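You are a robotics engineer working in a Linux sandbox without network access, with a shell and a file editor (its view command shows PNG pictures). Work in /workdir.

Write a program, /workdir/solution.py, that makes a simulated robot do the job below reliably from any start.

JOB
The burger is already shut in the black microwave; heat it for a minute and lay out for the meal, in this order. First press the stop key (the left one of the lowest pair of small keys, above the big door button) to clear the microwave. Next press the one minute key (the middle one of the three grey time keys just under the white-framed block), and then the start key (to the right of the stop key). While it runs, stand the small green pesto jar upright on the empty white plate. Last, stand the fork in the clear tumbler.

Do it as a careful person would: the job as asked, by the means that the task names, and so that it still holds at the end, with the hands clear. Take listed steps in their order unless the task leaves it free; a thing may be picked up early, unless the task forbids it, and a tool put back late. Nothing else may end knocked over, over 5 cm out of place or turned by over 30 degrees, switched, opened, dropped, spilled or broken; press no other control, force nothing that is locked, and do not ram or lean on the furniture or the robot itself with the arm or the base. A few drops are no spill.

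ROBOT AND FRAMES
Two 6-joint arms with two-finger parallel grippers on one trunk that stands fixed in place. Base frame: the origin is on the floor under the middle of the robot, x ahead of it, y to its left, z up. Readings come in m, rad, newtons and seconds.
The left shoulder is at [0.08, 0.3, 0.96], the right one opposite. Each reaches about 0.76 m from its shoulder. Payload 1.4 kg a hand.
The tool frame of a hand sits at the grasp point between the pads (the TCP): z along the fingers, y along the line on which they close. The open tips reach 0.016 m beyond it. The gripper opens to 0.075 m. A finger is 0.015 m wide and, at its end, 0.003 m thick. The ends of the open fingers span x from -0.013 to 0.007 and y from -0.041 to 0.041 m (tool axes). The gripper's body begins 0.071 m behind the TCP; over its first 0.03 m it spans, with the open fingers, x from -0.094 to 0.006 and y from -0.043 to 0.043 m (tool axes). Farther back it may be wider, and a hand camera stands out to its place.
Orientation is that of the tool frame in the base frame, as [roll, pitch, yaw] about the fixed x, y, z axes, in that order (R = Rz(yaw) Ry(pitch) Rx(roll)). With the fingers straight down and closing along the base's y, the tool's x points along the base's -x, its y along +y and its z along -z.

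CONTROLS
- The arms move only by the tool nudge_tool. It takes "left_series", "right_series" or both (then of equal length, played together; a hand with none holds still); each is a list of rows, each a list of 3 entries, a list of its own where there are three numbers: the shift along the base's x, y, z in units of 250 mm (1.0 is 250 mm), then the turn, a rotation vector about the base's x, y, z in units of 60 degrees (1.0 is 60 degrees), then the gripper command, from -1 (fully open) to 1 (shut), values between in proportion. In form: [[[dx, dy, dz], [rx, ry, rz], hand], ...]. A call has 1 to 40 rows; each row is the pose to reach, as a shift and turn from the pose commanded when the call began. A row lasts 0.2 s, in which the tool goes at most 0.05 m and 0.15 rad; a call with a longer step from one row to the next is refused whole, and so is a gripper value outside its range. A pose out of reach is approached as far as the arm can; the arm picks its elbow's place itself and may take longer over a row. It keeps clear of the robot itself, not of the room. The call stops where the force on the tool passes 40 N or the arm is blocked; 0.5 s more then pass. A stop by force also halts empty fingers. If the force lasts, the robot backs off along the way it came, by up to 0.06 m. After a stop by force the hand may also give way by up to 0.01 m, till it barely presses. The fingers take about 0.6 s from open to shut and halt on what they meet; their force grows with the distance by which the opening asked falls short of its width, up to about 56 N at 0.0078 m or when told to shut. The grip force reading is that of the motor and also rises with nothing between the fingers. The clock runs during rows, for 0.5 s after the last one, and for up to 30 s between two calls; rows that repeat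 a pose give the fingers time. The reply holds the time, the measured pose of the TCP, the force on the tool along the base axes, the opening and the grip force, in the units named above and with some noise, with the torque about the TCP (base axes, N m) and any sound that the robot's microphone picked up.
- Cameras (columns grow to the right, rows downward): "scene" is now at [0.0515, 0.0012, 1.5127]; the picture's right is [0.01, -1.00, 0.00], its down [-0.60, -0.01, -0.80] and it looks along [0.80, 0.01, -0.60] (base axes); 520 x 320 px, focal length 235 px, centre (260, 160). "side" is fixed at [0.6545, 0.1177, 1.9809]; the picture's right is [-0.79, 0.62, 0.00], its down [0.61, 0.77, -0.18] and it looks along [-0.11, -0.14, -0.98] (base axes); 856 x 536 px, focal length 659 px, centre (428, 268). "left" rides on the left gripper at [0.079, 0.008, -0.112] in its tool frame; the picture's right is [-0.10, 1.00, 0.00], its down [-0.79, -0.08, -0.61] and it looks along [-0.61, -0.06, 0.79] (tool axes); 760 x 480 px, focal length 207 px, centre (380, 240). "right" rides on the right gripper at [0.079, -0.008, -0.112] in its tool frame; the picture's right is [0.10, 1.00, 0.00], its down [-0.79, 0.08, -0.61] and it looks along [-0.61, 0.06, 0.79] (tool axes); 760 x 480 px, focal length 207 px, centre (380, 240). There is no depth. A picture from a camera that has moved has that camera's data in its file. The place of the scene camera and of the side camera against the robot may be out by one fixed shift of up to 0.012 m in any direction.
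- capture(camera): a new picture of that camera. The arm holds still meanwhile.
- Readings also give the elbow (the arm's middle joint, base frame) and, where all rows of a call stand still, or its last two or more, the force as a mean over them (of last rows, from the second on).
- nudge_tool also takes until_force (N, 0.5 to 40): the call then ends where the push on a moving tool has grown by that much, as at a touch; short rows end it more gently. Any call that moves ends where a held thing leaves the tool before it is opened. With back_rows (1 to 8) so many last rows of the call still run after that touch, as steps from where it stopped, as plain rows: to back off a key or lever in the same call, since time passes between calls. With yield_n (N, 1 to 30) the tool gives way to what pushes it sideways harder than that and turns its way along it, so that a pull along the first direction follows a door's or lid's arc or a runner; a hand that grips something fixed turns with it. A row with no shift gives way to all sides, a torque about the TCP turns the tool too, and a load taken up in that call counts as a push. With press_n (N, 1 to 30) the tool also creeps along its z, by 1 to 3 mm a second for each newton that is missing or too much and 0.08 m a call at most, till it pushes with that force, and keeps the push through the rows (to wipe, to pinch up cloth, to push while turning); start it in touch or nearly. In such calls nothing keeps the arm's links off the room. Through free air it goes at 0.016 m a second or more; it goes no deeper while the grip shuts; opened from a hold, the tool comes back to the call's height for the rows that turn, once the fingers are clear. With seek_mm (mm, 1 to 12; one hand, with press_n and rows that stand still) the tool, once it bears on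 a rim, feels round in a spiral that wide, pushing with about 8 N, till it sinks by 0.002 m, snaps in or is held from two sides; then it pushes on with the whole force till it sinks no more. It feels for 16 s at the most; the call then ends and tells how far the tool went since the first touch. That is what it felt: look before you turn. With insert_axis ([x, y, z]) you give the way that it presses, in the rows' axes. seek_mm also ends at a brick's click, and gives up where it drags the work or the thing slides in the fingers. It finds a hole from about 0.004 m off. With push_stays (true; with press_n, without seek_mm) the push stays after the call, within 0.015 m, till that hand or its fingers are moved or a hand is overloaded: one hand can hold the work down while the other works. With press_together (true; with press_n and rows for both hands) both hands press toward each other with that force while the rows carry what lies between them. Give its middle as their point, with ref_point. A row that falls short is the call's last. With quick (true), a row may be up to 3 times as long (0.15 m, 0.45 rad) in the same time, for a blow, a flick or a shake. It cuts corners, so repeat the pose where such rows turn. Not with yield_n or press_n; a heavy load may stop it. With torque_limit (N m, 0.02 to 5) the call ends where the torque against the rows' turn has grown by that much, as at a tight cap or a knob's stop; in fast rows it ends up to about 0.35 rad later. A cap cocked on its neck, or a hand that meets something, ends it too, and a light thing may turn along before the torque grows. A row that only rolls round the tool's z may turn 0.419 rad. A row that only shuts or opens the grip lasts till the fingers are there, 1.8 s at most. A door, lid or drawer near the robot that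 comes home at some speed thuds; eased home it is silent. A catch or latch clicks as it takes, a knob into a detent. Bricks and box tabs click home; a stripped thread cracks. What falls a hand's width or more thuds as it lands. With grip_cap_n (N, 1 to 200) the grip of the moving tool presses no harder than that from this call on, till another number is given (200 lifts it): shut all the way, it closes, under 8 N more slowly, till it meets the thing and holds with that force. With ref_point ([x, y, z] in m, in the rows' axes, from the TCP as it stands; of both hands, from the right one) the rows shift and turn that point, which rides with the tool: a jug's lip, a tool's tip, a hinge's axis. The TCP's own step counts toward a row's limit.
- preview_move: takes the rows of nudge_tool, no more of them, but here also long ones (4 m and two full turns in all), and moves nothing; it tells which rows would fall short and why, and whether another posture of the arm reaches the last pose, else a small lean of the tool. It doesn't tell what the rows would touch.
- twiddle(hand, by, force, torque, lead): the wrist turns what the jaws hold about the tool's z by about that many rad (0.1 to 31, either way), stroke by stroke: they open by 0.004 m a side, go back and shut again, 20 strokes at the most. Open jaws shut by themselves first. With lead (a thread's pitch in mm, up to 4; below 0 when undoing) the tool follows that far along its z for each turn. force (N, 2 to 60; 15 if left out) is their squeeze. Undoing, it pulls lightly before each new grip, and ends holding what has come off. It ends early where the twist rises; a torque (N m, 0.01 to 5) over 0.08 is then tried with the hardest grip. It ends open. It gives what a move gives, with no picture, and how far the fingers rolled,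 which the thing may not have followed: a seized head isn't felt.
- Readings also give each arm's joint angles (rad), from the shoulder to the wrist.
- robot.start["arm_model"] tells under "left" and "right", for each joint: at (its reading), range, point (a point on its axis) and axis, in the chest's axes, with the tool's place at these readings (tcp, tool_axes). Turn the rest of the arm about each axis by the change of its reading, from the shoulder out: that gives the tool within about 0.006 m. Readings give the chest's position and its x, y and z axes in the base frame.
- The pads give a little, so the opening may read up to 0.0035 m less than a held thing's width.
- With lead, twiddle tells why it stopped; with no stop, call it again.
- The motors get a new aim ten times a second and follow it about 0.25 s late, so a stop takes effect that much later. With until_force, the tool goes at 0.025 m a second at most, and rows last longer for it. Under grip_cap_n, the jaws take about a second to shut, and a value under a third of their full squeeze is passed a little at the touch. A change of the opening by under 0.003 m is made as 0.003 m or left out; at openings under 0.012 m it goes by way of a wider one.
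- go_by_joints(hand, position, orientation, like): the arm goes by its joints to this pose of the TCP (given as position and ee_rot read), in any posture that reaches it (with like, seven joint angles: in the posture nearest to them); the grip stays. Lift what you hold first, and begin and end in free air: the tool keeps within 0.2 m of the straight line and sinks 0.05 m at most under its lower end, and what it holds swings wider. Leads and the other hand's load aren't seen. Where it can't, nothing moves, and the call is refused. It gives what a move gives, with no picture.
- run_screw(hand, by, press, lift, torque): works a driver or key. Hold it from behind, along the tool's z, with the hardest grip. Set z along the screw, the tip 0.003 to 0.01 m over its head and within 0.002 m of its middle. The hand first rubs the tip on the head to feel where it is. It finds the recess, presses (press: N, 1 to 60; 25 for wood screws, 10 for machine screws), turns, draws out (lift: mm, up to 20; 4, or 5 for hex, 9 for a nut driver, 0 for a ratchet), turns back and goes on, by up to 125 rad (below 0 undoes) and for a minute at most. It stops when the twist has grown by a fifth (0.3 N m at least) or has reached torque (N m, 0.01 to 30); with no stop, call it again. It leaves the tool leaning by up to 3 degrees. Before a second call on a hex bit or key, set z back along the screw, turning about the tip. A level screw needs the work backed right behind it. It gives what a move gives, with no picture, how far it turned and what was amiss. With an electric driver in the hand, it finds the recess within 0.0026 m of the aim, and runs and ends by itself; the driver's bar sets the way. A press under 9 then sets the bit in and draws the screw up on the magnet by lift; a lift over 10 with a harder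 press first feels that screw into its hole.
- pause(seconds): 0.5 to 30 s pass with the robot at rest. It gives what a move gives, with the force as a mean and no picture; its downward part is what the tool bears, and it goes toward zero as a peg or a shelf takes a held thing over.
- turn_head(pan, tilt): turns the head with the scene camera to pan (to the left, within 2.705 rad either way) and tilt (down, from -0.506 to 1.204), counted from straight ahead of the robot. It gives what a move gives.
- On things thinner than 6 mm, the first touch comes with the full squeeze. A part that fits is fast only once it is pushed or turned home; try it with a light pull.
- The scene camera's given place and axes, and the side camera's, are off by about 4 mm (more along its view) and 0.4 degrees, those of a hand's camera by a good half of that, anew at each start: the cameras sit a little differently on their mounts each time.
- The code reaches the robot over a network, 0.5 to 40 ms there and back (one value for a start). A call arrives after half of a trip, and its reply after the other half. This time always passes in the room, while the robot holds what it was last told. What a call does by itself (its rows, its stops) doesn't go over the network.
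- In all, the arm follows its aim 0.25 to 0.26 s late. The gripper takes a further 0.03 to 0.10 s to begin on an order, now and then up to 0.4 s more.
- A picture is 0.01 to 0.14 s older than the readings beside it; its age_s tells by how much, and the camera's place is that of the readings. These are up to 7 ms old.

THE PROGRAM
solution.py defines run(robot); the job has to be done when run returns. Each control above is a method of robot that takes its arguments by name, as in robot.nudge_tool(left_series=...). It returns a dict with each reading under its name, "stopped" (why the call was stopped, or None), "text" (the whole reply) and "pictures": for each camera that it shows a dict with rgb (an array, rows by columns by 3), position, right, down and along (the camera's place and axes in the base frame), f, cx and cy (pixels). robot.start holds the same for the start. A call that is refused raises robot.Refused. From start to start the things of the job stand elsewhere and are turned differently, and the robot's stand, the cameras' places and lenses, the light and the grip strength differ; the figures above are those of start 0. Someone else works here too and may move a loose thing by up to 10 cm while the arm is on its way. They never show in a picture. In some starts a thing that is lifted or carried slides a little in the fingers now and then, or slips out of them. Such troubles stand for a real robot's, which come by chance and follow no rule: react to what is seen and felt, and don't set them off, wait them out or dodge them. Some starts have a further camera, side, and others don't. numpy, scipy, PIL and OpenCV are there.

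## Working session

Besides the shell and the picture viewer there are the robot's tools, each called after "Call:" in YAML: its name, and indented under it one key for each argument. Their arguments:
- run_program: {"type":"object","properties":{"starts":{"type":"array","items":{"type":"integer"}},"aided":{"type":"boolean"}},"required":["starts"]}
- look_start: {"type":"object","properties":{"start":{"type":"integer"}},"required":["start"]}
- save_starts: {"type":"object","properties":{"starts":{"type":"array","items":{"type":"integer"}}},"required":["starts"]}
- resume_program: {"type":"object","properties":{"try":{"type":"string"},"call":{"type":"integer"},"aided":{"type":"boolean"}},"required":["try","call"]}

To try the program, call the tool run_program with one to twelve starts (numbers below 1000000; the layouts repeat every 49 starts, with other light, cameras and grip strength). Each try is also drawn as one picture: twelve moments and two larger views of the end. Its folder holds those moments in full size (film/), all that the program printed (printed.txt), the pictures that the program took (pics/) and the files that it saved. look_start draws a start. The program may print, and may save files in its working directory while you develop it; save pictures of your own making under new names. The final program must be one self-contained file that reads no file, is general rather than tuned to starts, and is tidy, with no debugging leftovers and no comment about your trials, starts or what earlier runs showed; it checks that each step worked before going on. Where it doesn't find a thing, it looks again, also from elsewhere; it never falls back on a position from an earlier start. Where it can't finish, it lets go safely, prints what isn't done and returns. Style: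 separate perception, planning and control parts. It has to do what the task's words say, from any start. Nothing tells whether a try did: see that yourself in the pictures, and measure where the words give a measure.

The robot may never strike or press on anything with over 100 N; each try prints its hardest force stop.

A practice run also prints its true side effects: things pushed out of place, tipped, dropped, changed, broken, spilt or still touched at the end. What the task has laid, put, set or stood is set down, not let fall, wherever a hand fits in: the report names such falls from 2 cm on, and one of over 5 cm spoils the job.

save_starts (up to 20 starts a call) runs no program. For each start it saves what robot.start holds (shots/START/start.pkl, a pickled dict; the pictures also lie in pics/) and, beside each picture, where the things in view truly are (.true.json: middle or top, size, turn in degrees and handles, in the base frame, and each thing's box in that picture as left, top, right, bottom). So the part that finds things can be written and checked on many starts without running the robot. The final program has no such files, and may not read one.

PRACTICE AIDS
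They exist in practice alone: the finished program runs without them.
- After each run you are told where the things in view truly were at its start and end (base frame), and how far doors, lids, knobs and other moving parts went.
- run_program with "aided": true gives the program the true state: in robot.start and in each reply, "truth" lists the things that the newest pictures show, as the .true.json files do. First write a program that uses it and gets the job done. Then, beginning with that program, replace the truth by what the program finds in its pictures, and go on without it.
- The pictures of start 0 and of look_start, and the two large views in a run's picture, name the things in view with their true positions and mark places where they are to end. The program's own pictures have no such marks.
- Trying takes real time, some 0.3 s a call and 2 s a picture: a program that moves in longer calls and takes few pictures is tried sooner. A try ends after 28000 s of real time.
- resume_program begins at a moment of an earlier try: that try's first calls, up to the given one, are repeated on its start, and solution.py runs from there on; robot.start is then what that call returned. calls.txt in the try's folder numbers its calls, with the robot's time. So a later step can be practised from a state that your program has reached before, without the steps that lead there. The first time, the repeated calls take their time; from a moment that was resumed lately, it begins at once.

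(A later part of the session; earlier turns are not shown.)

```bash
cd /workdir; sed -n 1,330p src/e_control.py
```

```text
# ======================================================================================
# Control: the robot
# ======================================================================================

class Machine:
    """The robot with its newest readings."""

    def __init__(self, robot):
        self.robot, self.readings = robot, robot.start
        self.left, self.right = Arm(self, "left"), Arm(self, "right")
        self.head = None

    @property
    def clock(self):
        return self.readings["clock"]

    def move(self, paths):
        """Plays a path for each of the given arms."""
        length = max(map(len, paths.values()))
        paths = {arm: path + path[-1:] * (length - len(path)) for arm, path in paths.items()}
        for first in range(0, length, 40):
            series = {f"{arm.side}_series": arm.rows(path[first:first + 40]) for arm, path in paths.items()}
            self.readings = self.robot.nudge_tool(**series)
            cut_short = self.readings["stopped"] or "out of reach" in self.readings["text"] and "out of reach"
            for arm, path in paths.items():
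                arm.aim = arm.pose if cut_short else path[first:first + 40][-1]
            if cut_short:
                raise Setback(f"a move was cut short: {cut_short}")

    def wait_until(self, clock):
        while self.clock < clock:
            self.readings = self.robot.pause(seconds=float(np.clip(clock - self.clock, 0.5, 30)))

    def heard(self, sound):
        return any(line.startswith("heard") and sound in line for line in self.readings["text"].splitlines())

    def picture(self, camera):
        return self.robot.capture(camera=camera)["pictures"][camera]

    def look(self, head=(0.0, 0.8)):
        """The head camera's picture with the head at this pan and tilt, less the arms."""
        if head != self.head:
            self.readings, self.head = self.robot.turn_head(pan=head[0], tilt=head[1]), head
        view = View(self.picture("scene"))
        for arm in (self.left, self.right):
            for part in arm.parts():
                view.hide(part)
        return view


class Arm:
    def __init__(self, machine, side):
        self.machine, self.side = machine, side
        self.kinematics = Kinematics(machine.robot.start, side)
        self.aim = self.pose                    # the commanded pose
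        self.opening = FULL_OPENING             # the commanded one
        self.load = np.empty((0, 3))            # points of what it holds, in tool axes
        self.taken_at = None                    # the pose in which it took that
        self.camera_offset = np.zeros(3)

    def reading(self, name):
        return self.machine.readings[f"{self.side}_{name}"]

    @property
    def pose(self):
        return Pose(np.array(self.reading("position")), Rotation.from_euler("xyz", self.reading("ee_rot")).as_matrix())

    @property
    def width(self):
        return self.reading("gripper_width")

    @property
    def holds(self):
        return len(self.load) > 0 and self.width > 0.002

    def parts(self):
        """Sets of points that span the gripper, the camera with its stalk, and the forearm."""
        points = self.pose.carry(hand_points(self.width))
        corners = 0.045 * np.vstack([np.eye(3), -np.eye(3)])
        return points[:36], points[36:48], np.vstack([points[48:], self.reading("elbow") + corners])

    def rows(self, path):
        grip = 1 - 2 * self.opening / FULL_OPENING
        return [[((pose.position - self.aim.position) / 0.25).tolist(),
                 (turn_between(self.aim.axes, pose.axes) / np.radians(60)).tolist(), grip] for pose in path]

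    def follow(self, path):
        self.machine.move({self: path})

    def go(self, *stops, step=0.04):
        self.follow(straight(self.aim, *stops, step=step))

    def route(self, pose):
        return self.kinematics.overhead(self.aim, pose, np.vstack([hand_points(self.opening), self.load]))

    def travel(self, pose):
        self.follow(self.route(pose))

    def shift(self, shift, step=0.04):
        self.go(self.aim.shifted(shift), step=step)

    def steer(self, pose, step=0.02):
        """Goes to the pose, allowing for the lag with which the soft joints now rest."""
        self.go(pose.shifted(self.aim.position - self.pose.position), step=step)

    def settle(self, pose, within=0.003):
        for _ in range(2):
            if np.linalg.norm(pose.position - self.pose.position) > within:
                self.steer(pose)

    def lower(self, floor):
        """Sinks in short steps till the hand rests on something; tells whether that is near the height `floor`."""
        lag = 0.0
        while lag < 0.024 and self.pose.position[2] > floor - 0.025:
            before = self.pose.position[2]
            step = np.clip(before - floor - 0.008, 0.006, 0.016)
            self.shift(-step * UP, step=0.006)
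            sunk = before - self.pose.position[2]
            lag += step - sunk
            if sunk < 0.5 * step and self.pose.position[2] < floor + 0.012:
                break
        return abs(self.pose.position[2] - floor) < 0.022

    def set_fingers(self, opening):
        self.opening, self.load = opening, np.empty((0, 3))
        self.follow([self.aim] * 2)

    def grip(self, hull, pose, least, most):
        """Shuts on a thing with this hull, that has a width between least and most."""
        self.set_fingers(0.0)
        if not least < self.width < most:
            raise Setback("the fingers did not close on the thing")
        self.load, self.taken_at = pose.local(hull), pose

    def finger_look(self, picture):
        return (picture, *self.pose, self.width)

    def look(self):
        picture, pose = dict(self.machine.picture(self.side)), self.pose
        picture["position"] = picture["position"] + pose.axes @ self.camera_offset
        view = hand_view(picture, *pose, self.width)
        if len(self.load):
            view.hide(pose.carry(self.load))
        return view


# ======================================================================================
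# Control: the job
# ======================================================================================

PARK = {"left": Pose(np.array([0.16, 0.58, 1.15]), tool_axes(70, 40)),
        "right": Pose(np.array([0.30, -0.33, 1.20]), tool_axes(0, 5))}
HEAD_POSES = [(0.0, 0.8), (-0.35, 0.6), (0.35, 0.85)]
LOOKOUTS = {"left": [(0.45, 0.27), (0.55, 0.15), (0.42, 0.08)], "right": [(0.47, -0.22), (0.52, -0.05)]}
SHAPES = {"jar": jar_shape, "plate": plate_shape, "tumbler": tumbler_shape}
SIZES = {"jar": (0.03, 0.1), "plate": (0.1, 0.02), "tumbler": (0.04, TUMBLER_RIM)}
ENOUGH = {"jar": (0.42, 0.42), "plate": (0.45, 0.45), "tumbler": (0.29, 0.4), "fork": (0.4, 0.55)}    # scores: head, hand
ATTEMPTS = 5


class Job:
    def __init__(self, robot):
        self.machine = Machine(robot)
        self.left, self.right = self.machine.left, self.machine.right
        self.known = {}         # where each thing was last seen
        self.panel = None
        self.started = None     # when the microwave began to run

    # ---- looking

    def spot(self, view, name, near=None, reach=0.14, z=COUNTER):
        """The thing in this picture, or None."""
        if name == "fork":
            sighting = find_fork(view, self.known["tumbler"], near, reach)
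        else:
            sighting = find_round(view, SHAPES[name], near, reach, z)
        if sighting.score < ENOUGH[name][view.pivot is not None]:
            return None
        self.known[name] = at_height(sighting.place, COUNTER)
        return sighting

    def search(self, arm, name, first=()):
        """Looks for the thing with a hand's camera, at these places and then all over its side."""
        for place in [*first, *(at_height(lookout, COUNTER) for lookout in LOOKOUTS[arm.side])]:
            arm.travel(plan_overview(arm.kinematics, place))
            sighting = self.spot(arm.look(), name, place, 0.16)
            if sighting:
                return sighting
        return None

    def survey(self, name):
        """Finds the thing anew, with the head camera or else with the hands'."""
        if any(self.spot(self.machine.look(head), name) for head in HEAD_POSES):
            return
        for arm in (self.right, self.left) if name in ("jar", "plate") else (self.left, self.right):
            if not arm.holds:
                sighting = self.search(arm, name)
                self.park(arm)
                if sighting:
                    return
        raise Setback(f"the {name} is not to be seen")

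    def glance(self, name):
        return self.spot(self.machine.look(), name, self.known[name])

    def obstacles(self, *names):
        return [Obstacle(self.known[name], *SIZES[name]) for name in names]

    # ---- getting ready, and clear

    def park(self, *arms):
        self.machine.move({arm: arm.route(PARK[arm.side]) for arm in arms})

    def get_ready(self):
        arms, start = (self.left, self.right), self.machine.robot.start
        looks = {arm: [arm.finger_look(start["pictures"][arm.side])] for arm in arms}
        self.park(*arms)
        for arm in arms:
            arm.camera_offset = camera_offset(looks[arm] + [arm.finger_look(self.machine.picture(arm.side))])[0]
        for name in ("plate", "jar", "tumbler"):
            self.survey(name)

    def withdraw(self, arm):
        """Takes an empty hand out from between the things."""
        if np.linalg.norm(arm.pose.position - PARK[arm.side].position) < 0.05:
            return
        with suppress(Setback):
            arm.set_fingers(FULL_OPENING if arm.width > 0.02 else arm.opening)
            if arm.pose.position[2] < CLEAR_HEIGHT + 0.05:
                arm.steer(arm.pose.backed(0.06))
        with suppress(Setback):
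            self.park(arm)

    def put_back(self, arm):
        with suppress(Setback):
            arm.travel(arm.taken_at.shifted(0.03 * UP))
            arm.lower(arm.taken_at.position[2])
        arm.set_fingers(min(FULL_OPENING, arm.width + 0.025))

    def attempt(self, step):
        """Runs a step, and after a setback clears the empty hands and starts over."""
        for tries_left in reversed(range(ATTEMPTS)):
            try:
                return step()
            except Setback as setback:
                print(f"Setback: {setback}.")
                for arm in (self.left, self.right):
                    if arm.holds and not tries_left:
                        self.put_back(arm)
                    if not arm.holds:
                        self.withdraw(arm)
                if not tries_left:
                    raise

    # ---- the microwave

    def see_panel(self):
        """Brings the panel's place up to date and tells what its display shows."""
        for _ in range(3):
            view, before = self.right.look(), self.panel
            panel = track_panel(view, before)
            jump = np.linalg.norm(panel.origin - before.origin)
            if panel.score > 0.5 and jump < 0.12:
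                self.panel = panel
                if jump < 0.008:
                    return read_display(view, panel)
            self.machine.wait_until(self.machine.clock + 0.5)
        raise Setback("the microwave's keys are not to be seen")

    def face_panel(self):
        for head in HEAD_POSES:
            self.panel = find_panel(self.machine.look(head))
            if self.panel and self.panel.score > 0.35:
                break
        else:
            raise Setback("the microwave's panel is not to be seen")
        arm = self.right
        arm.opening = 0.0
        heading = arm.kinematics.heading_to(self.panel.origin)
        arm.travel(tip_pose(self.panel.origin - 0.14 * level(heading) + 0.05 * UP, tool_axes(heading - 20, 20, 95)))
        self.see_panel()

    def press(self, key, shows_effect):
        """Creeps up to the key under the hand camera's eye; backs off at its click or its effect, and tells of the click."""
        arm, target, axes = self.right, np.array(KEYS[key]), key_axes(self.panel, key)
        arm.go(*(tip_pose(self.panel.point(*target, depth), axes) for depth in (-54, -46, -38)))
        pushed = 0.0
        for _ in range(30):
            if shows_effect(self.see_panel()):
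                break
            tip = self.panel.locate(arm.pose.carry(KEY_TIP))
            miss, gap = target - (0, 1.2) - tip[:2], -tip[2]
            if gap < 5 and (np.abs(miss) > (7, 5)).any() or pushed > 9:
                break
            ahead = max(1.3, 0.5 * (gap - 0.5))
            pushed += ahead * (gap < 1.5)
            sideways = miss * (0.9 if gap > 8 else 0.5 if gap > 2.5 else 0)
            arm.shift(np.r_[sideways, ahead] @ self.panel.axes / 1000, step=0.01)
            if self.machine.heard("click"):
                break
        clicked = self.machine.heard("click")
        arm.shift(-0.036 * self.panel.axes[2] + 0.012 * UP, step=0.013)
        return clicked

    def clear_microwave(self):
        if not any(self.press("stop", lambda shown: False) for _ in range(4)):
            raise Setback("the stop key did not click")

    def enter(self, key, shows_effect):
        """Presses a key that adds time, and presses again only while the display stays as it was."""
        before = self.see_panel()
        for _ in range(4):
            self.press(key, shows_effect)
            if shows_effect(self.see_panel()):
                return
            self.machine.wait_until(self.machine.clock + 1.5)
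            shown = self.see_panel()
            if shows_effect(shown):
                return
            if shown[0] != before[0] or shown[0] == " " and shown != before:
                break
        raise Setback(f"the {key} key did not work")

    def start_microwave(self):
        self.face_panel()
        self.clear_microwave()
        self.enter("one minute", lambda shown: shown == " 100")
        self.enter("start", lambda shown: shown.startswith(" 05"))
        self.started = self.machine.clock
        self.right.go(tip_pose(self.panel.point(0, 10, -65), self.right.aim.axes))
```

```bash
cd /workdir; sed -n 331,800p src/e_control.py
```

```text
    # ---- the jar

    def take_jar(self, arm):
        """Closes in on the jar look by look, and grips it."""
        arm.opening = FULL_OPENING
        for _ in range(3):
            jar = self.known["jar"]
            axes = plan_jar_grip(arm.kinematics, jar, self.known["plate"], self.obstacles("plate", "tumbler"))
            arm.travel(jar_overlook(jar, axes))
            for distance in (0.095, 0.055, 0.0):
                seen = self.spot(arm.look(), "jar", jar, 0.14 if distance > 0.09 else 0.025)
                if not seen or apart(seen.place, jar) > 0.035:
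                    break
                jar = seen.place
                arm.steer(jar_pose(jar, axes).backed(distance))
            else:
                arm.settle(jar_pose(jar, axes))
                self.jar_foot = jar
                return arm.grip(jar_hull(jar), arm.pose, 0.054, 0.066)
            if distance < 0.09:
                arm.go(jar_overlook(jar, axes))
            elif not seen:
                break
        raise Setback("the jar is not where it was")

    def place_jar(self, arm):
        """Carries the jar low over the plate's rim, and sets it down in the middle."""
        grip, foot = arm.taken_at, self.jar_foot
        if arm.pose.position[2] < grip.position[2] + 0.02:
            arm.steer(Pose(at_height(arm.pose.position, grip.position[2] + 0.058), arm.aim.axes), step=0.015)
        arm.settle(Pose(at_height(arm.pose.position, grip.position[2] + 0.038), arm.aim.axes), 0.006)
        for _ in range(3):
            if not self.glance("plate"):
                self.spot(arm.look(), "plate", self.known["plate"])
            pose = plan_set_down(arm.kinematics, grip, foot, self.known["plate"], self.obstacles("tumbler"))
            arm.steer(pose.shifted(0.029 * UP), step=0.025)
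            plate = track_round(arm.look(), plate_shape, self.known["plate"])
            if plate.score > 0.6 and apart(plate.place, self.known["plate"]) < 0.04:
                break
        else:
            raise Setback("the plate is not where it was")
        self.known["plate"] = at_height(plate.place, COUNTER)
        pose = plan_set_down(arm.kinematics, grip, foot, plate.place, self.obstacles("tumbler"))
        arm.steer(pose.shifted(0.018 * UP))
        if not arm.lower(pose.position[2]):
            print("odd height")
        arm.set_fingers(FULL_OPENING)
        arm.go(pose.backed(0.08), pose.backed(0.12).shifted(0.06 * UP))

    def jar_on_plate(self, view):
        jar = self.spot(view, "jar", self.known["plate"], z=COUNTER + PLATE_FLOOR)
        plate = self.spot(view, "plate", self.known["plate"])
        return bool(jar and plate and apart(jar.place, plate.place) < 0.042)

    def stand_jar(self):
        arm = self.right
        if not arm.holds:
            if np.linalg.norm(arm.pose.position - PARK[arm.side].position) < 0.05:
                if self.jar_on_plate(self.machine.look()):
                    return
                self.survey("jar")
            self.take_jar(arm)
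        self.place_jar(arm)
        if not self.jar_on_plate(arm.look()):
            raise Setback("the jar is not seen standing on the plate")
        self.park(arm)

    # ---- the fork

    def take_fork(self, arm):
        """Closes in on the fork look by look, and grips it with the fingertips on the counter."""
        arm.opening = FORK_OPENING
        self.spot(self.machine.look(), "fork")
        for _ in range(3):
            fork = self.search(arm, "fork", [self.known["fork"]] if "fork" in self.known else [])
            if not fork:
                break
            fork.place[2] = COUNTER
            grip = plan_fork_grip(arm.kinematics, fork, self.obstacles("tumbler", "jar", "plate"))
            arm.travel(grip.overlook(fork, 0.12, arm.kinematics.heading_to(fork.place)))
            for distance in (0.055, 0.02, 0.0):
                seen = track_fork(arm.look(), fork)
                if seen.score < 0.55 or apart(seen.place, fork.place) > 0.03:
                    break
                fork = Sighting(at_height(seen.place, COUNTER), seen.heading, seen.score)
                pose = grip.pose(fork)
                arm.steer(grip.overlook(fork, distance) if distance > 0.03 else pose.backed(max(distance, 0.012)))
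            else:
                arm.lower(pose.position[2])
                seen = track_fork(arm.look(), fork)
                arm.grip(fork_hull(fork), pose, 0.003, 0.014)
                return arm.go(pose.backed(0.04), step=0.015)
        raise Setback("the fork is not to be seen")

    def place_fork(self, arm):
        """Hangs the fork over the tumbler, makes sure of that, and lowers it to the floor."""
        for _ in range(3):
            expected = self.known["tumbler"]
            arm.travel(tumbler_overlook(arm.kinematics, expected))
            if not self.spot(arm.look(), "tumbler", expected):
                self.survey("tumbler")
            elif apart(self.known["tumbler"], expected) < 0.04:
                break
        else:
            raise Setback("the tumbler is not where it was")
        tumbler = self.known["tumbler"]
        pose = plan_insertion(arm.kinematics, arm.load, tumbler, self.obstacles("jar", "plate"))
        arm.go(pose.shifted(0.12 * UP), step=0.03)
        arm.settle(pose.shifted(0.105 * UP))
        if self.glance("tumbler") and apart(self.known["tumbler"], tumbler) > 0.035:
            raise Setback("the tumbler has been moved")
        arm.steer(pose.shifted(0.06 * UP))
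        arm.steer(pose.shifted(0.025 * UP))
        if not arm.lower(pose.position[2]):
            raise Setback("the fork did not come to rest on the tumbler's floor")
        arm.set_fingers(0.05)
        arm.go(pose.backed(0.09).shifted(0.015 * UP), pose.backed(0.12).shifted(0.08 * UP))

    def stand_fork(self):
        arm = self.left
        if not arm.holds:
            self.survey("tumbler")
            self.take_fork(arm)
        self.place_fork(arm)
        arm.travel(tumbler_overlook(arm.kinematics, self.known["tumbler"]))
        self.spot(arm.look(), "tumbler", self.known["tumbler"])
        self.park(arm)
        self.glance("tumbler")

    def wait_out_the_minute(self):
        self.machine.wait_until(self.started + 60)


def run(robot):
    job = Job(robot)
    steps = {"finding the things": job.get_ready, "starting the microwave": job.start_microwave,
             "standing the jar on the plate": job.stand_jar, "standing the fork in the tumbler": job.stand_fork,
             "waiting for the microwave": job.wait_out_the_minute}
    for index, step in enumerate(steps.values()):
        try:
            job.attempt(step)
        except (Setback, robot.Refused) as trouble:
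            print(f"Not done: {', '.join(list(steps)[index:])} ({trouble}).")
            return
    print("Done.")
```

```bash
cd /workdir; cat src/c_panel.py; cat dev/spy.py; cat dev/lg.sh; cat build.py; cat dev/show.py
```

```text
# ======================================================================================
# Perception: the microwave's panel
# ======================================================================================

# Places on the panel are in mm: to the right of and down from the one minute key.
KEYS = {"stop": (-20.4, 69.8), "one minute": (0.0, -0.7), "start": (19.2, 69.4)}
DISPLAY_HEIGHT = 0.23       # over the counter
DIGITS = [(-13.1, -83.7), (-5.6, -83.7), (4.8, -83.7), (12.2, -83.7)]
SEGMENTS = np.array([(0.4, -4.6), (2.5, -2.3), (2.1, 2.3), (-0.4, 4.6), (-2.5, 2.3), (-2.1, -2.3), (0, 0)])
GLYPHS = {" ": "", "0": "abcdef", "1": "bc", "2": "abdeg", "3": "abcdg", "4": "bcfg", "5": "acdfg", "6": "acdefg",
          "7": "abc", "8": "abcdefg", "9": "abcdfg", "E": "adefg", "n": "ceg", "d": "bcdeg", "P": "abefg"}
PANEL_SPAN = (-40, -106, 40, 98)
PANEL_PATCHES = np.array([(u, v) for u in (-20, 20) for v in (-88, -68, -46, -27, -8, 24, 52, 72)])
PANEL_BOXES = [     # left, top, right, bottom, shade
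    (-31.8, -97.3, 31.6, -69.6, 65), (-24.4, -92.4, 24, -73.8, 28),                         # display
    (-31.6, -62.6, 32, -47, 65), (-24, -58, -12, -51.4, 90), (12, -58, 27, -51.4, 90),      # top keys
    (-31.7, -41.7, 32, -11.6, 180), (-30.1, -40.1, 30.4, -13.2, 32),                        # white-framed block
    (-31, -27.4, 31, -25.8, 150), (-10, -28, 10, -25.2, 100),
    (-27, -36.4, -13, -33, 90), (-5, -38, 6, -31, 75), (16, -38, 25, -31, 75),
    (-28, -22.5, -12, -15, 75), (-5, -22.5, 5, -15, 75), (16, -22.5, 26, -15, 75),
    (-31.6, -8, 31.6, 21.8, 65), (-26.5, -3, -15, 0.8, 100), (-4.5, -3, 5, 0.8, 100),       # time and power keys
    (15.5, -3, 27, 0.8, 100), (-11.5, 12.5, 12, 16.5, 100),
    (-32.4, 26.6, 31, 56.6, 65), (-26.5, 47.4, -6.5, 51, 95), (7.5, 47.4, 26.5, 51, 95),    # lower keys
    (-32.4, 62.2, -8.4, 77.4, 160), (-30.8, 63.8, -10, 75.8, 35), (-25, 65.4, -15.6, 74.2, 75),     # stop
    (7.2, 61.8, 31.2, 77, 160), (8.8, 63.4, 29.5, 75.2, 35), (12, 65, 26, 73.8, 75),        # start
    (16, 81.8, 30.5, 92.2, 85)]


@dataclass
class Panel:
    origin: np.ndarray
    axes: np.ndarray        # rows: right, down, inward
    score: float = 0.0

    def point(self, u, v, depth=0.0):
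        return self.origin + np.stack(np.broadcast_arrays(u, v, depth), -1) @ self.axes / 1000

    def locate(self, point):
        return 1000 * self.axes @ (point - self.origin)


def upright_panel(origin, heading):
    return Panel(origin, np.array([level(heading - 90), -UP, level(heading)]))


def panel_grid(step, pad=0):
    left, top, right, bottom = PANEL_SPAN
    return np.meshgrid(np.arange(left - pad, right + pad + 1e-6, step), np.arange(top - pad, bottom + pad + 1e-6, step))


def even_contrast(image, fine, coarse):
    detail = blur(image, fine) - blur(image, coarse)
    return detail / np.sqrt(blur(detail ** 2, 2 * coarse) + 9)


@cache
def panel_drawing(step, fine, coarse):
    u, v = panel_grid(step)
    drawing = np.full(u.shape, 20, np.float32)
    for left, top, right, bottom, shade in PANEL_BOXES:
        across = ramp(np.minimum(u - left, right - u), -step / 2, step / 2)
        drawing += (shade - drawing) * across * ramp(np.minimum(v - top, bottom - v), -step / 2, step / 2)
    return even_contrast(drawing, fine, coarse)


def best_match(image, template):
    """Where the template fits best, to a fraction of a pixel, and how well."""
    scores = cv2.matchTemplate(image, template, cv2.TM_CCOEFF_NORMED)
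    row, column = np.unravel_index(scores.argmax(), scores.shape)
    place = np.array([column, row], float)
    if 0 < row < scores.shape[0] - 1 and 0 < column < scores.shape[1] - 1:
        for axis, (a, b, c) in enumerate((scores[row, column - 1:column + 2], scores[row - 1:row + 2, column])):
            place[axis] += (a - c) / (2 * (a - 2 * b + c) - 1e-9)
    return place, float(scores[row, column])


def search_panel(view, guesses, pad):
    """The best of these guesses, each slid within its own plane by up to `pad` mm."""
    step, grey, found = 2.0, blur(view.grey, 0.6), []
    for guess in guesses:
        face = even_contrast(view.sample(grey, guess.point(*panel_grid(step, pad))), 1, 4)
        place, score = best_match(face, panel_drawing(step, 1, 4))
        found.append(Panel(guess.point(*(place * step - pad)), guess.axes, score))
    return max(found, key=lambda panel: panel.score)


def find_panel(view):
    """The panel from afar, under its glowing display; None if there is no such glow."""
    red, green, blue = np.moveaxis(view.rgb, 2, 0)
    glow = (green > 1.4 * blue + 10) & (green > red) & (green > 80) & (cv2.medianBlur(view.rgb.astype(np.uint8), 15)[..., 1] < 80)
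    guesses = []
    for pixel in cv2.connectedComponentsWithStats(cv2.dilate(glow.astype(np.uint8), np.ones((3, 5))))[3][1:]:
        ray = view.ray(pixel)
        origin = view.position + ray * (COUNTER + DISPLAY_HEIGHT - view.position[2]) / ray[2] + DIGITS[0][1] / 1000 * UP
        if ray[2] < 0 and apart(origin, view.position) < 1.05:
            guesses += [upright_panel(origin, heading_of(ray) + slant) for slant in (-25, 0, 25)]
    return search_panel(view, guesses, 16) if guesses else None


def refine_panel(view, panel):
    """Fits all six degrees of freedom to the places where the panel's patches show from near."""
    step, half = 0.5, 32
    drawing = panel_drawing(step, 2, 10)
    for pad in (6, 2):
        face = even_contrast(view.sample(view.grey, panel.point(*panel_grid(step, pad))), 1.5, 10)
        wide = half + 2 * int(pad / step)
        matches = [best_match(face[y - half:y + wide, x - half:x + wide], drawing[y - half:y + half, x - half:x + half])
                   for x, y in ((PANEL_PATCHES - PANEL_SPAN[:2]) / step).astype(int)]
        pixels = view.project(panel.point(*(PANEL_PATCHES + [place * step - pad for place, _ in matches]).T))
        weights = ramp(np.array([score for _, score in matches]), 0.35, 0.75)

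        def moved(change, start=panel):
            return Panel(start.origin + change[:3] / 1000, start.axes @ turn(change[3:] / 100).T)

        def misfit(change):
            errors = view.project(moved(change).point(*PANEL_PATCHES.T)) - pixels
            return np.r_[(errors * weights[:, None]).ravel(), 0.01 * change]

        panel = moved(least_squares(misfit, np.zeros(6), loss="cauchy", f_scale=0.7).x)
        fitting = np.linalg.norm(view.project(panel.point(*PANEL_PATCHES.T)) - pixels, axis=1) < 1.5
        panel.score = float(np.mean(weights * fitting))
    return panel


def track_panel(view, panel):
    """The panel in a hand's picture, from a place that may be a few centimetres and degrees off."""
    fit = refine_panel(view, panel)
    if fit.score < 0.7:
        heading = heading_of(panel.axes[2])
        guesses = [upright_panel(panel.point(0, 0, depth), heading + slant)
                   for depth in range(-48, 49, 12) for slant in (-24, -12, 0, 12, 24)]
        found = refine_panel(view, refine_panel(view, search_panel(view, guesses, 60)))
        fit = max(fit, found, key=lambda candidate: candidate.score)
    return fit


def read_display(view, panel):
    """The four characters that the display shows, without the colon."""
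    lit = np.array([[segment in segments for segment in "abcdefg"] for segments in GLYPHS.values()])
    shifts = np.stack(np.meshgrid(*[np.linspace(-1.2, 1.2, 9)] * 2), -1).reshape(-1, 1, 2)
    spots = shifts + (np.array(DIGITS)[:, None] + SEGMENTS).reshape(-1, 2)
    glow = view.sample(view.rgb[..., 1] - 0.7 * view.rgb[..., 2], panel.point(spots[..., 0], spots[..., 1]))
    glow = ramp(glow, np.percentile(glow, 5), np.percentile(glow, 98) + 1).reshape(-1, 4, 1, 7)
    errors = ((glow - lit) ** 2).sum(axis=3)
    best = errors[errors.min(axis=2).sum(axis=1).argmin()]
    return "".join(list(GLYPHS)[index] for index in best.argmin(axis=1))




# ---------------- dev only
import pickle as _pickle, time as _time, traceback as _tb, sys as _sys
_LOG = []; _OUT = []; _T = {}
def _say(*a): _OUT.append(' '.join(str(x) for x in a))
def _v(x, k=1000, f='%.0f'): return '(' + ' '.join(f % (k * y) for y in x) + ')'
class _Spy:
    def __init__(s, r): s._r = r; s.start = r.start; s.Refused = r.Refused; s.last = r.start; s._t(r.start)
    def _t(s, r):
        for x in r.get('truth') or []:
            if x['name'] in ('green pesto jar', 'side plate', 'tumbler', 'fork'):
                o = _T.get(x['name'])
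                if o and np.linalg.norm(np.subtract(o['centre'], x['centre'])) > .004: _say('   TRUE', x['name'], _v(x['centre']), 'yaw', x.get('yaw'), 'tilt', x.get('tilt'), x.get('foot_top_z'))
                if not o or np.linalg.norm(np.subtract(o['centre'], x['centre'])) > .004: _T[x['name']] = x
    def __getattr__(s, n):
        def call(**k):
            r = getattr(s._r, n)(**k)
            fr = _sys._getframe(1); names = []
            while fr and len(names) < 9: names.append(fr.f_code.co_name); fr = fr.f_back
            tag = '/'.join([x for x in names[::-1] if x not in ('move', 'follow', 'go', 'shift', 'run', '_run', 'picture') and not x.startswith('<')][-2:])
            if n == 'capture':
                s._t(r); _LOG.append(dict(tag=tag, cam=k['camera'], pic=r['pictures'][k['camera']], truth=dict(_T), last={a: b for a, b in s.last.items() if a not in ('pictures', 'truth')}, line=len(_OUT)))
            else:
                s.last = r
                extra = [l[:330] for l in r['text'].split('\n') if l and not l.startswith(('left_', 'right_', 'chest', 'head ', 'clock', 'right joints', 'left joints', 'left_mean'))]
                o = '%.1f %s' % (r['clock'], tag)
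                for h in ('left', 'right'):
                    if h + '_series' in k:
                        o += ' %s n%d d%s p%s F%s w%.0f' % (h[0].upper(), len(k[h + '_series']), _v(k[h + '_series'][-1][0], 250, '%.1f'), _v(r[h + '_position'], 1000, '%.1f'), _v(r[h + '_wrist_force'], 1), 1000 * r[h + '_gripper_width'])
                _say(o, *extra); s._t(r)
            return r
        return call
def _wrap(name, show):
    f = globals()[name]
    def g(*a, **k):
        r = f(*a, **k); _say('   #%d' % (len(_LOG) - 1), name, show(r, *a, **k)); return r
    globals()[name] = g
def _sight(r, n):
    t = _T.get(n); e = '' if not t else ' err' + _v(r.place[:2] - t['centre'][:2]) + (' %.0f' % ((r.heading - t['yaw'] + 180) % 360 - 180) if n == 'fork' else '')
    _LOG[-1].setdefault('seen', []).append((n, r.place, r.heading, r.score))
    return '%s %s %.2f %s%s%s' % (_LOG[-1]['cam'], n[-7:], r.score, _v(r.place), ' h%.0f' % r.heading if n == 'fork' else '', e)
_wrap('find_round', lambda r, v, m, *a, **k: _sight(r, {'jar_shape': 'green pesto jar', 'plate_shape': 'side plate', 'tumbler_shape': 'tumbler'}[m.__name__]))
_wrap('track_round', lambda r, v, m, *a, **k: _sight(r, {'jar_shape': 'green pesto jar', 'plate_shape': 'side plate', 'tumbler_shape': 'tumbler'}[m.__name__]))
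_wrap('find_fork', lambda r, *a, **k: _sight(r, 'fork'))
_wrap('track_fork', lambda r, *a, **k: _sight(r, 'fork'))
_rd = read_display
def read_display(*a):
    r = _rd(*a); _OUT[-1] += ' ' + repr(r); return r
_wrap('camera_offset', lambda r, *a: '%s %.2f' % (_v(r[0], 1000, '%.1f'), r[1]))
_wrap('plan_fork_grip', lambda r, *a: str(r))
_wrap('track_panel', lambda r, v, p: '%.2f tip%s' % (r.score, _v(r.locate(Pose(np.array(_S.last['right_position']), Rotation.from_euler('xyz', _S.last['right_ee_rot']).as_matrix()).carry(KEY_TIP)), 1, '%.1f')))
for _n in [n for n in globals() if n.startswith('dev_') or n in ('find_held_fork', 'find_standing_fork', 'find_lying_jar')]: _wrap(_n, lambda r, *a, **k: str(r))
_print = print
def print(*a):
    _say('PRINT', *a); _print(*[str(x)[:110] for x in a])
_run = run
def run(robot):
    global _S
    _S = _Spy(robot); _LOG.clear(); _OUT.clear(); _T.clear(); _S._t(robot.start)
    np.set_printoptions(precision=3, suppress=True, linewidth=200)
    try: _run(_S)
    except Exception: _say('EXC ' + ' '.join(l.strip().split(', in ')[-1] for l in _tb.format_exc().split('\n') if 'File' in l) + ' ' + _tb.format_exc().strip().split('\n')[-1]); print(_tb.format_exc().strip().split('\n')[-1][:150])
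    _pickle.dump(_LOG, open('log.pkl', 'wb')); open('log.txt', 'w').write('\n'.join(_OUT) + '\n')
#!/bin/bash
# lg.sh run:start from_regex [n]  -> compact log
r=${1%%:*}; s=${1##*:}; f=$(printf "/workdir/runs/%03d_start%s/log.txt" $r $s)
sed -n "/$2/,\$p" $f | head -${3:-40} | sed -E 's/find_round |track_round |find_fork |track_fork /f /; s/ForkGrip//; s/^ +//; s/[a-z_]+\///; s/; the commanded.*//; s/approached as far as the arm can: //; s/ \(1 is at the shoulder\)//; s/ yaw/ y/; s/([0-9])\.[0-9]([ )])/\1\2/g' | cut -c1-190
import sys,glob
s=''.join(open(f).read() for f in sorted(glob.glob('/workdir/src/*.py')))
if 'final' not in sys.argv: s+=open('/workdir/dev/spy.py').read()
open('/workdir/solution.py','w').write(s); compile(s,'s','exec')
import sys,pickle,glob; sys.path[:0]=['/workdir','/workdir/dev']
import numpy as np,cv2
exec(''.join(open(f).read() for f in sorted(glob.glob('/workdir/src/*.py'))))
from mont import mont
def rundir(r):
    a,b=r.split(':'); return glob.glob(f'/workdir/runs/{int(a):03d}_start{b}')[0]
_c={}
def log(r):
    if r not in _c: _c.clear(); _c[r]=pickle.load(open(rundir(r)+'/log.pkl','rb'))
    return _c[r]
def pose(l,h): return Pose(np.array(l['last'][h+'_position']),Rotation.from_euler('xyz',l['last'][h+'_ee_rot']).as_matrix())
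def mkview(l,r=None):
    if l['cam'] in('scene','side'):
        v=View(l['pic'])
        for h in('left','right'):
            a=Arm.__new__(Arm); a.side=h; a.machine=type('M',(),dict(readings=l['last']))
            for p in a.parts(): v.hide(p)
        return v
    h=l['cam']; p=dict(l['pic']); P=pose(l,h)
    if r:
        import re
        o=re.findall(r'camera_offset \((.*?)\)',open(rundir(r)+'/log.txt').read())[h=='right']
        p['position']=p['position']+P.axes@np.array(o.split(),float)/1000
    return hand_view(p,*P,l['last'][h+'_gripper_width'])
def image(l,r=None,mask=False):
    v=mkview(l,r); im=(255*(v.rgb/255)**.75).astype(np.uint8)
    if mask: im[v.free<.5,2]=160
    for n,p,h,sc in l.get('seen',[]):
        sh=fork_shape() if n=='fork' else {'g':jar_shape,'s':plate_shape,'t':tumbler_shape}[n[0]](apart(p,v.position))
        for q in v.project(p+sh[0][0].points[::2]@turn(np.radians(h)*UP).T):
            if abs(q).max()<2000: cv2.circle(im,tuple(q.round().astype(int)),0,(255,0,0),-1)
    if l['cam']=='scene': im=cv2.resize(im[40:290,60:456],(760,480),interpolation=cv2.INTER_CUBIC)
    return im
if __name__=='__main__':
    # show.py cols scale run:start i j k run:start i ...
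    ims=[]
    for a in sys.argv[3:]:
        if ':' in a: r=a
        else:
            im=image(log(r)[int(a.rstrip('m'))],r,a.endswith('m')); cv2.putText(im,r+' #'+a,(5,470),0,.7,(255,255,0),2); ims.append(im)
    mont(ims,'/workdir/m1.png',int(sys.argv[1]),float(sys.argv[2]))
```

```bash
cd /workdir; ls runs; dev/lg.sh 11:48 '.' 200 | cut -c1-220 | sed -n 1,140p
```

```text
004_start0
005_start0
006_start1
006_start18
006_start33
006_start4
007_start0
008_start0
008_start18
008_start4
009_start0
009_start4
010_start0
010_start18
010_start4
011_start1
011_start15
011_start18
011_start2
011_start33
011_start48
3 park L n16 d(-136 333 263) p(159 579 1147) F(2 -1 -4) w75 R n16 d(-6 -29 315) p(298 -331 1199) F(1 1 2) w75
#0 camera_offset (1 -0 -1) 0.84
#1 camera_offset (-0 0 -0) 0.91
6 look
#2 f scene e plate 0.99 (594 141 900) err(-7 0)
#3 f scene sto jar 0.78 (517 -17 900) err(-5 1)
#4 f scene tumbler 0.47 (584 299 900) err(-8 -3)
10 travel R n13 d(314 37 -95) p(611 -293 1104) F(-8 -0 -3) w0
#6 track_panel 0.95 tip(41 -45 -156)
12 wait_until
#7 track_panel 0.96 tip(41 -46 -155) '1756'
14 press R n7 d(130 23 -114) p(742 -268 996) F(-11 -2 -0) w0
#8 track_panel 0.95 tip(-20 62 -39) '1756'
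16 press R n3 d(19 -5 -5) p(761 -273 992) F(-10 -0 0) w0
#9 track_panel 0.87 tip(-21 66 -20) '1756'
17 press R n2 d(9 -3 -2) p(772 -276 990) F(-12 -1 -1) w0
#10 track_panel 0.84 tip(-20 67 -9) '1756'
18 press R n1 d(4 -1 -0) p(776 -278 990) F(-12 -1 -0) w0
#11 track_panel 0.87 tip(-20 68 -4) '1756'
19 press R n1 d(2 -0 -0) p(778 -279 990) F(-10 -2 -1) w0
#12 track_panel 0.82 tip(-20 68 -2) '1756'
20 press R n1 d(1 -0 0) p(779 -279 990) F(-16 -2 -0) w0
#13 track_panel 0.81 tip(-20 68 -1) '1756'
21 press R n1 d(1 -0 0) p(780 -279 990) F(-10 -1 -1) w0
#14 track_panel 0.80 tip(-20 68 -0) '1756'
22 press R n1 d(1 -0 0) p(781 -279 988) F(-10 0 -0) w0
#15 track_panel 0.81 tip(-20 70 0) '1756'
23 press R n1 d(1 -0 0) p(781 -279 987) F(-11 -0 -1) w0 heard: click
24 press R n3 d(-34 9 11) p(750 -273 985) F(10 1 -0) w0
#16 track_panel 0.93 tip(-15 75 -30) '1756'
26 press R n4 d(-10 -8 64) p(735 -278 1068) F(-6 -1 0) w0
#17 track_panel 0.93 tip(-10 -13 -42)
28 wait_until
#18 track_panel 0.93 tip(-9 -13 -42) '1756'
29 press R n3 d(17 -14 -9) p(754 -293 1056) F(-12 -1 -1) w0
#19 track_panel 0.94 tip(-0 -0 -19) '1756'
30 press R n1 d(9 -3 1) p(763 -297 1056) F(-14 -2 -0) w0
#20 track_panel 0.94 tip(-0 -0 -9) '1756'
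31 press R n1 d(4 -1 1) p(768 -298 1057) F(-15 -2 -2) w0
#21 track_panel 0.94 tip(-0 -1 -4) '1756'
32 press R n1 d(2 -0 0) p(770 -299 1057) F(-9 -1 -1) w0
#22 track_panel 0.94 tip(0 -1 -2) '1756'
33 press R n1 d(1 -0 0) p(771 -299 1058) F(-7 0 1) w0
#23 track_panel 0.94 tip(-0 -2 -1) '1757'
34 press R n1 d(1 -0 0) p(772 -300 1058) F(-8 -0 -1) w0
#24 track_panel 0.95 tip(0 -2 -0) '1757'
35 press R n1 d(1 -0 0) p(773 -300 1058) F(-11 -0 -2) w0 heard: click
36 press R n3 d(-34 9 11) p(745 -293 1055) F(12 2 0) w0
#25 track_panel 0.96 tip(5 3 -27) ' 100'
#26 track_panel 0.96 tip(5 2 -27) ' 100'
38 press R n4 d(-8 -17 -71) p(731 -309 1004) F(-8 -0 0) w0
#27 track_panel 0.95 tip(21 53 -39) ' 100'
40 press R n3 d(19 -3 -13) p(751 -310 987) F(-8 -0 -1) w0
#28 track_panel 0.84 tip(17 71 -20) ' 100'
41 press R n2 d(9 -3 3) p(760 -315 990) F(-9 0 -0) w0
#29 track_panel 0.84 tip(19 68 -10) ' 100'
42 press R n1 d(4 -1 0) p(764 -316 990) F(-9 -0 0) w0
#30 track_panel 0.84 tip(19 67 -5) ' 100'
43 press R n1 d(2 -0 -0) p(767 -316 990) F(-16 -1 -1) w0
#31 track_panel 0.84 tip(19 68 -2) ' 100'
44 press R n1 d(1 -0 0) p(768 -318 990) F(-8 -1 -0) w0
#32 track_panel 0.84 tip(19 68 -1) ' 100'
45 press R n1 d(1 -0 0) p(769 -318 990) F(-13 -0 -0) w0
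#33 track_panel 0.85 tip(19 68 -0) ' 100'
46 press R n1 d(1 -0 0) p(770 -318 987) F(-11 -1 -0) w0
#34 track_panel 0.83 tip(19 72 0) ' 100'
47 press R n1 d(1 -0 0) p(770 -318 986) F(-10 0 -0) w0 heard: click
48 press R n3 d(-34 9 11) p(739 -312 987) F(10 -0 -0) w0
#35 track_panel 0.88 tip(26 73 -30) ' 058'
49 start_microwave R n2 d(-26 36 53) p(714 -274 1044) F(9 0 -0) w0
53 travel R n18 d(-284 201 7) p(431 -73 1054) F(6 4 4) w74
#36 f right sto jar 0.82 (526 -8 918) err(4 10)
55 steer R n3 d(30 25 -42) p(457 -48 1016) F(-1 -1 1) w74
#37 f right sto jar 0.80 (525 -7 915) err(3 11)
56 steer R n3 d(32 19 -27) p(488 -29 985) F(-4 -3 0) w74
#38 f right sto jar 0.42 (534 -4 910) err(12 14)
58 take_jar R n3 d(-55 -34 85) p(436 -62 1063) F(4 2 1) w74
59 travel R n1 d(0 -0 -15) p(437 -62 1054) F(4 2 3) w74
#39 f right sto jar 0.84 (529 -7 917) err(7 11)
60 steer R n3 d(28 14 -44) p(464 -48 1016) F(-3 -2 1) w74
#40 f right sto jar 0.82 (525 -9 916) err(3 9)
62 steer R n3 d(25 17 -26) p(487 -34 982) F(-5 -3 -1) w74
#41 f right sto jar 0.45 (533 -5 909) err(11 13)
63 steer R n4 d(52 32 -28) p(539 -0 958) F(-6 -4 -1) w74
64 steer R n1 d(-0 -1 -3) p(540 -0 958) F(-2 -1 1) w74
65 steer R n1 d(-1 -1 -3) p(540 -1 956) F(-2 -1 1) w74
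66 set_fingers R n2 d(0 0 0) p(541 -1 956) F(-0 -1 1) w56
68 steer R n4 d(0 0 58) p(531 -8 969) F(-0 -1 -7) w56
TRUE green pesto jar (511 -23 957) y -84 tilt 7 [0.91, 1.004]
69 steer R n2 d(0 -0 25) p(533 -7 995) F(4 2 -5) w56
TRUE green pesto jar (513 -22 983) y -84 tilt 6 [0.936, 1.031]
#42 f scene e plate 0.99 (594 141 900) err(-7 0)
71 steer R n7 d(52 141 -10) p(579 117 993) F(-6 -5 -4) w56 right hand out of reach, row 7 (row 7: the arm is stretched; short by 0.016 m and 0.017 rad)
TRUE green pesto jar (559 97 974) y -78 tilt 6 [0.927, 1.021]
PRINT Setback: a move was cut short: out of reach.
#43 f scene e plate 0.55 (593 141 900) err(-8 0)
72 steer R n1 d(5 16 -8) p(584 132 957) F(15 13 -1) w56
TRUE green pesto jar (569 115 950) y -77 tilt 2 [0.905, 0.995]
#44 f right e plate 0.79 (598 146 910) err(-3 5)
73 steer R n1 d(-6 -3 16) p(581 132 983) F(-1 -1 -5) w56
TRUE green pesto jar (564 113 966) y -77 tilt 2 [0.921, 1.01]
74 lower R n3 d(0 0 -16) p(580 131 970) F(13 10 -0) w56
TRUE green pesto jar (562 112 952) y -77 tilt 3 [0.907, 0.997]
75 lower R n1 d(0 0 -6) p(581 132 968) F(10 8 -2) w56
75 lower R n1 d(0 0 -6) p(581 132 968) F(10 8 -1) w56
76 lower R n1 d(0 0 -6) p(583 133 967) F(8 7 -1) w56
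TRUE green pesto jar (566 115 950) y -77 tilt 0 [0.906, 0.993]
77 set_fingers R n2 d(0 0 0) p(585 136 983) F(4 3 -0) w75
79 place_jar R n5 d(-80 -68 107) p(504 70 1094) F(2 2 -2) w75
#45 f right sto jar 0.85 (569 126 924) err(3 11)
#45 f right e plate 0.54 (597 147 916) err(-4 6)
82 park R n11 d(-198 -392 124) p(310 -325 1230) F(0 1 4) w75
#46 f scene tumbler 0.64 (584 299 900) err(-8 -3)
#47 f scene fork 0.62 (383 244 900) h111 err(-5 -2) -3
86 travel L n11 d(147 -323 -39) p(307 256 1107) F(-2 2 -2) w32
#48 f left fork 0.73 (392 243 892) h114 err(4 -3) 0
#48 plan_fork_grip (tines_down=True, tilt=0, lean=0)
90 travel L n8 d(65 -22 -79) p(373 234 1032) F(-5 3 -2) w32
#49 f left fork 0.63 (379 246 901) h113 err(-9 -0) -1
92 steer L n4 d(6 8 -61) p(380 240 972) F(-1 1 2) w32
#50 f left fork 0.53 (392 256 892) h112 err(4 10) -2
95 travel L n10 d(-63 12 140) p(318 253 1107) F(0 -1 -1) w32
#51 f left fork 0.77 (372 240 903) h116 err(-16 -6) 2
#51 plan_fork_grip (tines_down=True, tilt=0, lean=0)
98 travel L n8 d(37 -24 -79) p(351 233 1033) F(-1 1 0) w32
#52 f left fork 0.76 (385 260 911) h114 err(-3 14) -0
100 steer L n4 d(34 24 -62) p(385 255 970) F(-6 1 -2) w32
#53 f left fork 0.46 (380 272 919) h111 err(-8 26) -3
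103 travel L n9 d(-91 -1 141) p(298 253 1109) F(2 -2 2) w32
#54 f left fork 0.74 (394 250 899) h114 err(6 4) 0
#54 plan_fork_grip (tines_down=True, tilt=0, lean=0)
106 travel L n8 d(78 -13 -79) p(374 243 1033) F(0 0 2) w32
#55 f left fork 0.82 (383 255 918) h114 err(-5 9) 0
108 steer L n4 d(9 9 -62) p(385 250 971) F(-4 3 -1) w32
#56 f left fork 0.82 (390 248 887) h113 err(2 2) -1
109 steer L n3 d(17 -32 -35) p(401 220 934) F(-4 2 -1) w32
#57 f left fork 0.90 (387 252 904) h113 err(-1 6) -1
110 steer L n1 d(-1 0 -6) p(403 219 930) F(4 -1 1) w32
111 lower L n2 d(0 0 -6) p(402 220 924) F(1 1 1) w32
112 lower L n1 d(0 0 -6) p(403 219 919) F(4 -1 3) w32
```

```bash
cd /workdir; dev/lg.sh 11:48 '^11[1-9]\.' 200 | cut -c1-260 | sed -n 1,100p; grep -n "left the tool" runs/011_start48/log.txt | cut -c1-600; cat runs/011_start48/calls.txt | head -5; ls runs/011_start48
```

```text
111 lower L n2 d(0 0 -6) p(402 220 924) F(1 1 1) w32
112 lower L n1 d(0 0 -6) p(403 219 919) F(4 -1 3) w32
112 lower L n1 d(0 0 -6) p(403 219 916) F(5 -1 6) w32
113 lower L n1 d(0 0 -6) p(403 219 916) F(5 -1 9) w32
#58 f left fork 0.88 (390 249 901) h114 err(2 3) -0
115 set_fingers L n2 d(0 0 0) p(394 218 915) F(1 -1 7) w8
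TRUE fork (381 243 911) y 112 tilt 0 [0.9, 0.922]
116 take_fork L n4 d(-2 2 53) p(397 219 948) F(-2 -0 -3) w10
TRUE fork (385 238 916) y 114 tilt 5 [0.897, 0.935]
117 travel L n11 d(114 147 159) p(397 218 963) F(0 -1 0) w0 stopped in row 1 (left hand): the held thing left the tool
TRUE fork (385 237 911) y 114 tilt 0 [0.9, 0.922]
PRINT Setback: a move was cut short: stopped in row 1 (left hand): the held thing left the tool
118 set_fingers L n2 d(0 0 0) p(397 218 963) F(1 0 0) w0
119 steer L n3 d(-1 1 60) p(394 220 1022) F(-6 1 -4) w0
123 park L n18 d(-235 360 126) p(158 579 1150) F(1 1 2) w0
#59 f scene tumbler 0.48 (584 299 900) err(-8 -3)
#60 f scene fork 0.40 (402 168 900) h109 err(17 -69) -5
127 travel L n11 d(159 -318 -39) p(318 263 1108) F(1 -0 2) w32
#61 f left fork 0.73 (380 233 903) h115 err(-5 -4) 1
#61 plan_fork_grip (tines_down=True, tilt=0, lean=0)
131 travel L n8 d(42 -36 -79) p(363 226 1035) F(-2 1 -1) w32
#62 f left fork 0.73 (381 231 923) h118 err(-4 -6) 4
132 steer L n4 d(19 2 -64) p(378 228 967) F(-6 1 -2) w32
#63 f left fork 0.76 (391 236 891) h117 err(6 -1) 3
134 steer L n3 d(26 -21 -31) p(406 208 936) F(-6 2 -2) w32
#64 f left fork 0.81 (390 237 903) h117 err(5 -0) 3
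135 steer L n1 d(-1 -1 -8) p(407 206 929) F(4 -2 2) w32
135 lower L n1 d(0 0 -6) p(407 206 924) F(0 1 2) w32
136 lower L n1 d(0 0 -6) p(407 205 920) F(2 -0 2) w32
137 lower L n1 d(0 0 -6) p(407 206 916) F(2 0 5) w32
138 lower L n1 d(0 0 -6) p(407 206 916) F(4 -2 8) w32
#65 f left fork 0.84 (387 237 904) h115 err(2 0) 1
139 set_fingers L n2 d(0 0 0) p(401 203 916) F(2 -1 8) w9
140 take_fork L n4 d(-1 2 53) p(403 205 950) F(-1 0 -2) w9
TRUE fork (385 235 944) y 116 tilt 0 [0.933, 0.955]
143 travel L n11 d(109 162 159) p(509 369 1111) F(-7 -2 -7) w9
TRUE fork (481 371 1088) y 178 tilt 44 [1.012, 1.164]
#66 f left tumbler 0.52 (592 305 890) err(0 3)
145 place_fork L n5 d(89 -64 41) p(601 306 1154) F(3 0 2) w9
TRUE fork (592 308 1125) y 171 tilt 81 [1.027, 1.223]
146 steer L n1 d(1 -1 -13) p(602 305 1141) F(1 1 1) w9
TRUE fork (592 307 1113) y 171 tilt 81 [1.014, 1.211]
#67 f scene tumbler 0.34 (585 299 900) err(-7 -3)
147 steer L n3 d(1 -0 -45) p(603 304 1098) F(-1 2 2) w9
TRUE fork (594 306 1070) y 171 tilt 81 [0.971, 1.168]
148 steer L n2 d(-0 0 -37) p(604 304 1060) F(4 0 3) w9
TRUE fork (595 305 1031) y 171 tilt 81 [0.933, 1.13]
149 lower L n3 d(0 0 -16) p(603 304 1043) F(1 0 2) w9
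TRUE fork (595 305 1015) y 171 tilt 81 [0.916, 1.113]
150 lower L n1 d(0 0 -6) p(603 303 1037) F(0 0 2) w9
TRUE fork (595 305 1008) y 171 tilt 81 [0.91, 1.106]
151 lower L n1 d(0 0 -6) p(604 304 1036) F(1 -0 2) w9
152 set_fingers L n2 d(0 0 0) p(605 303 1036) F(-0 1 2) w50
TRUE fork (623 303 990) y -178 tilt 58 [0.902, 1.079]
153 place_fork L n5 d(-120 0 101) p(484 305 1128) F(-0 -1 -4) w50
155 travel L n5 d(30 65 -17) p(514 368 1117) F(-8 -2 -7) w50
#68 f left tumbler 0.67 (592 304 892) err(-0 2)
158 park L n10 d(-355 210 35) p(161 583 1154) F(3 2 4) w50
#69 f scene tumbler 0.48 (584 299 900) err(-8 -3)
PRINT Done.
148:117.5 place_fork/travel L n11 d(114.4 147.2 159.0) p(397.1 218.3 963.5) F(0 -1 0) w0 stopped in row 1 (left hand): the held thing left the tool; the commanded pose is now the measured one
150:PRINT Setback: a move was cut short: stopped in row 1 (left hand): the held thing left the tool; the commanded pose is now the measured one.
1 3.8 s nudge_tool
2 3.8 s capture
3 4.6 s capture
4 6.3 s turn_head
5 6.3 s capture
calls.txt
film
film.png
log.pkl
log.txt
pics
printed.txt
solution.py
```

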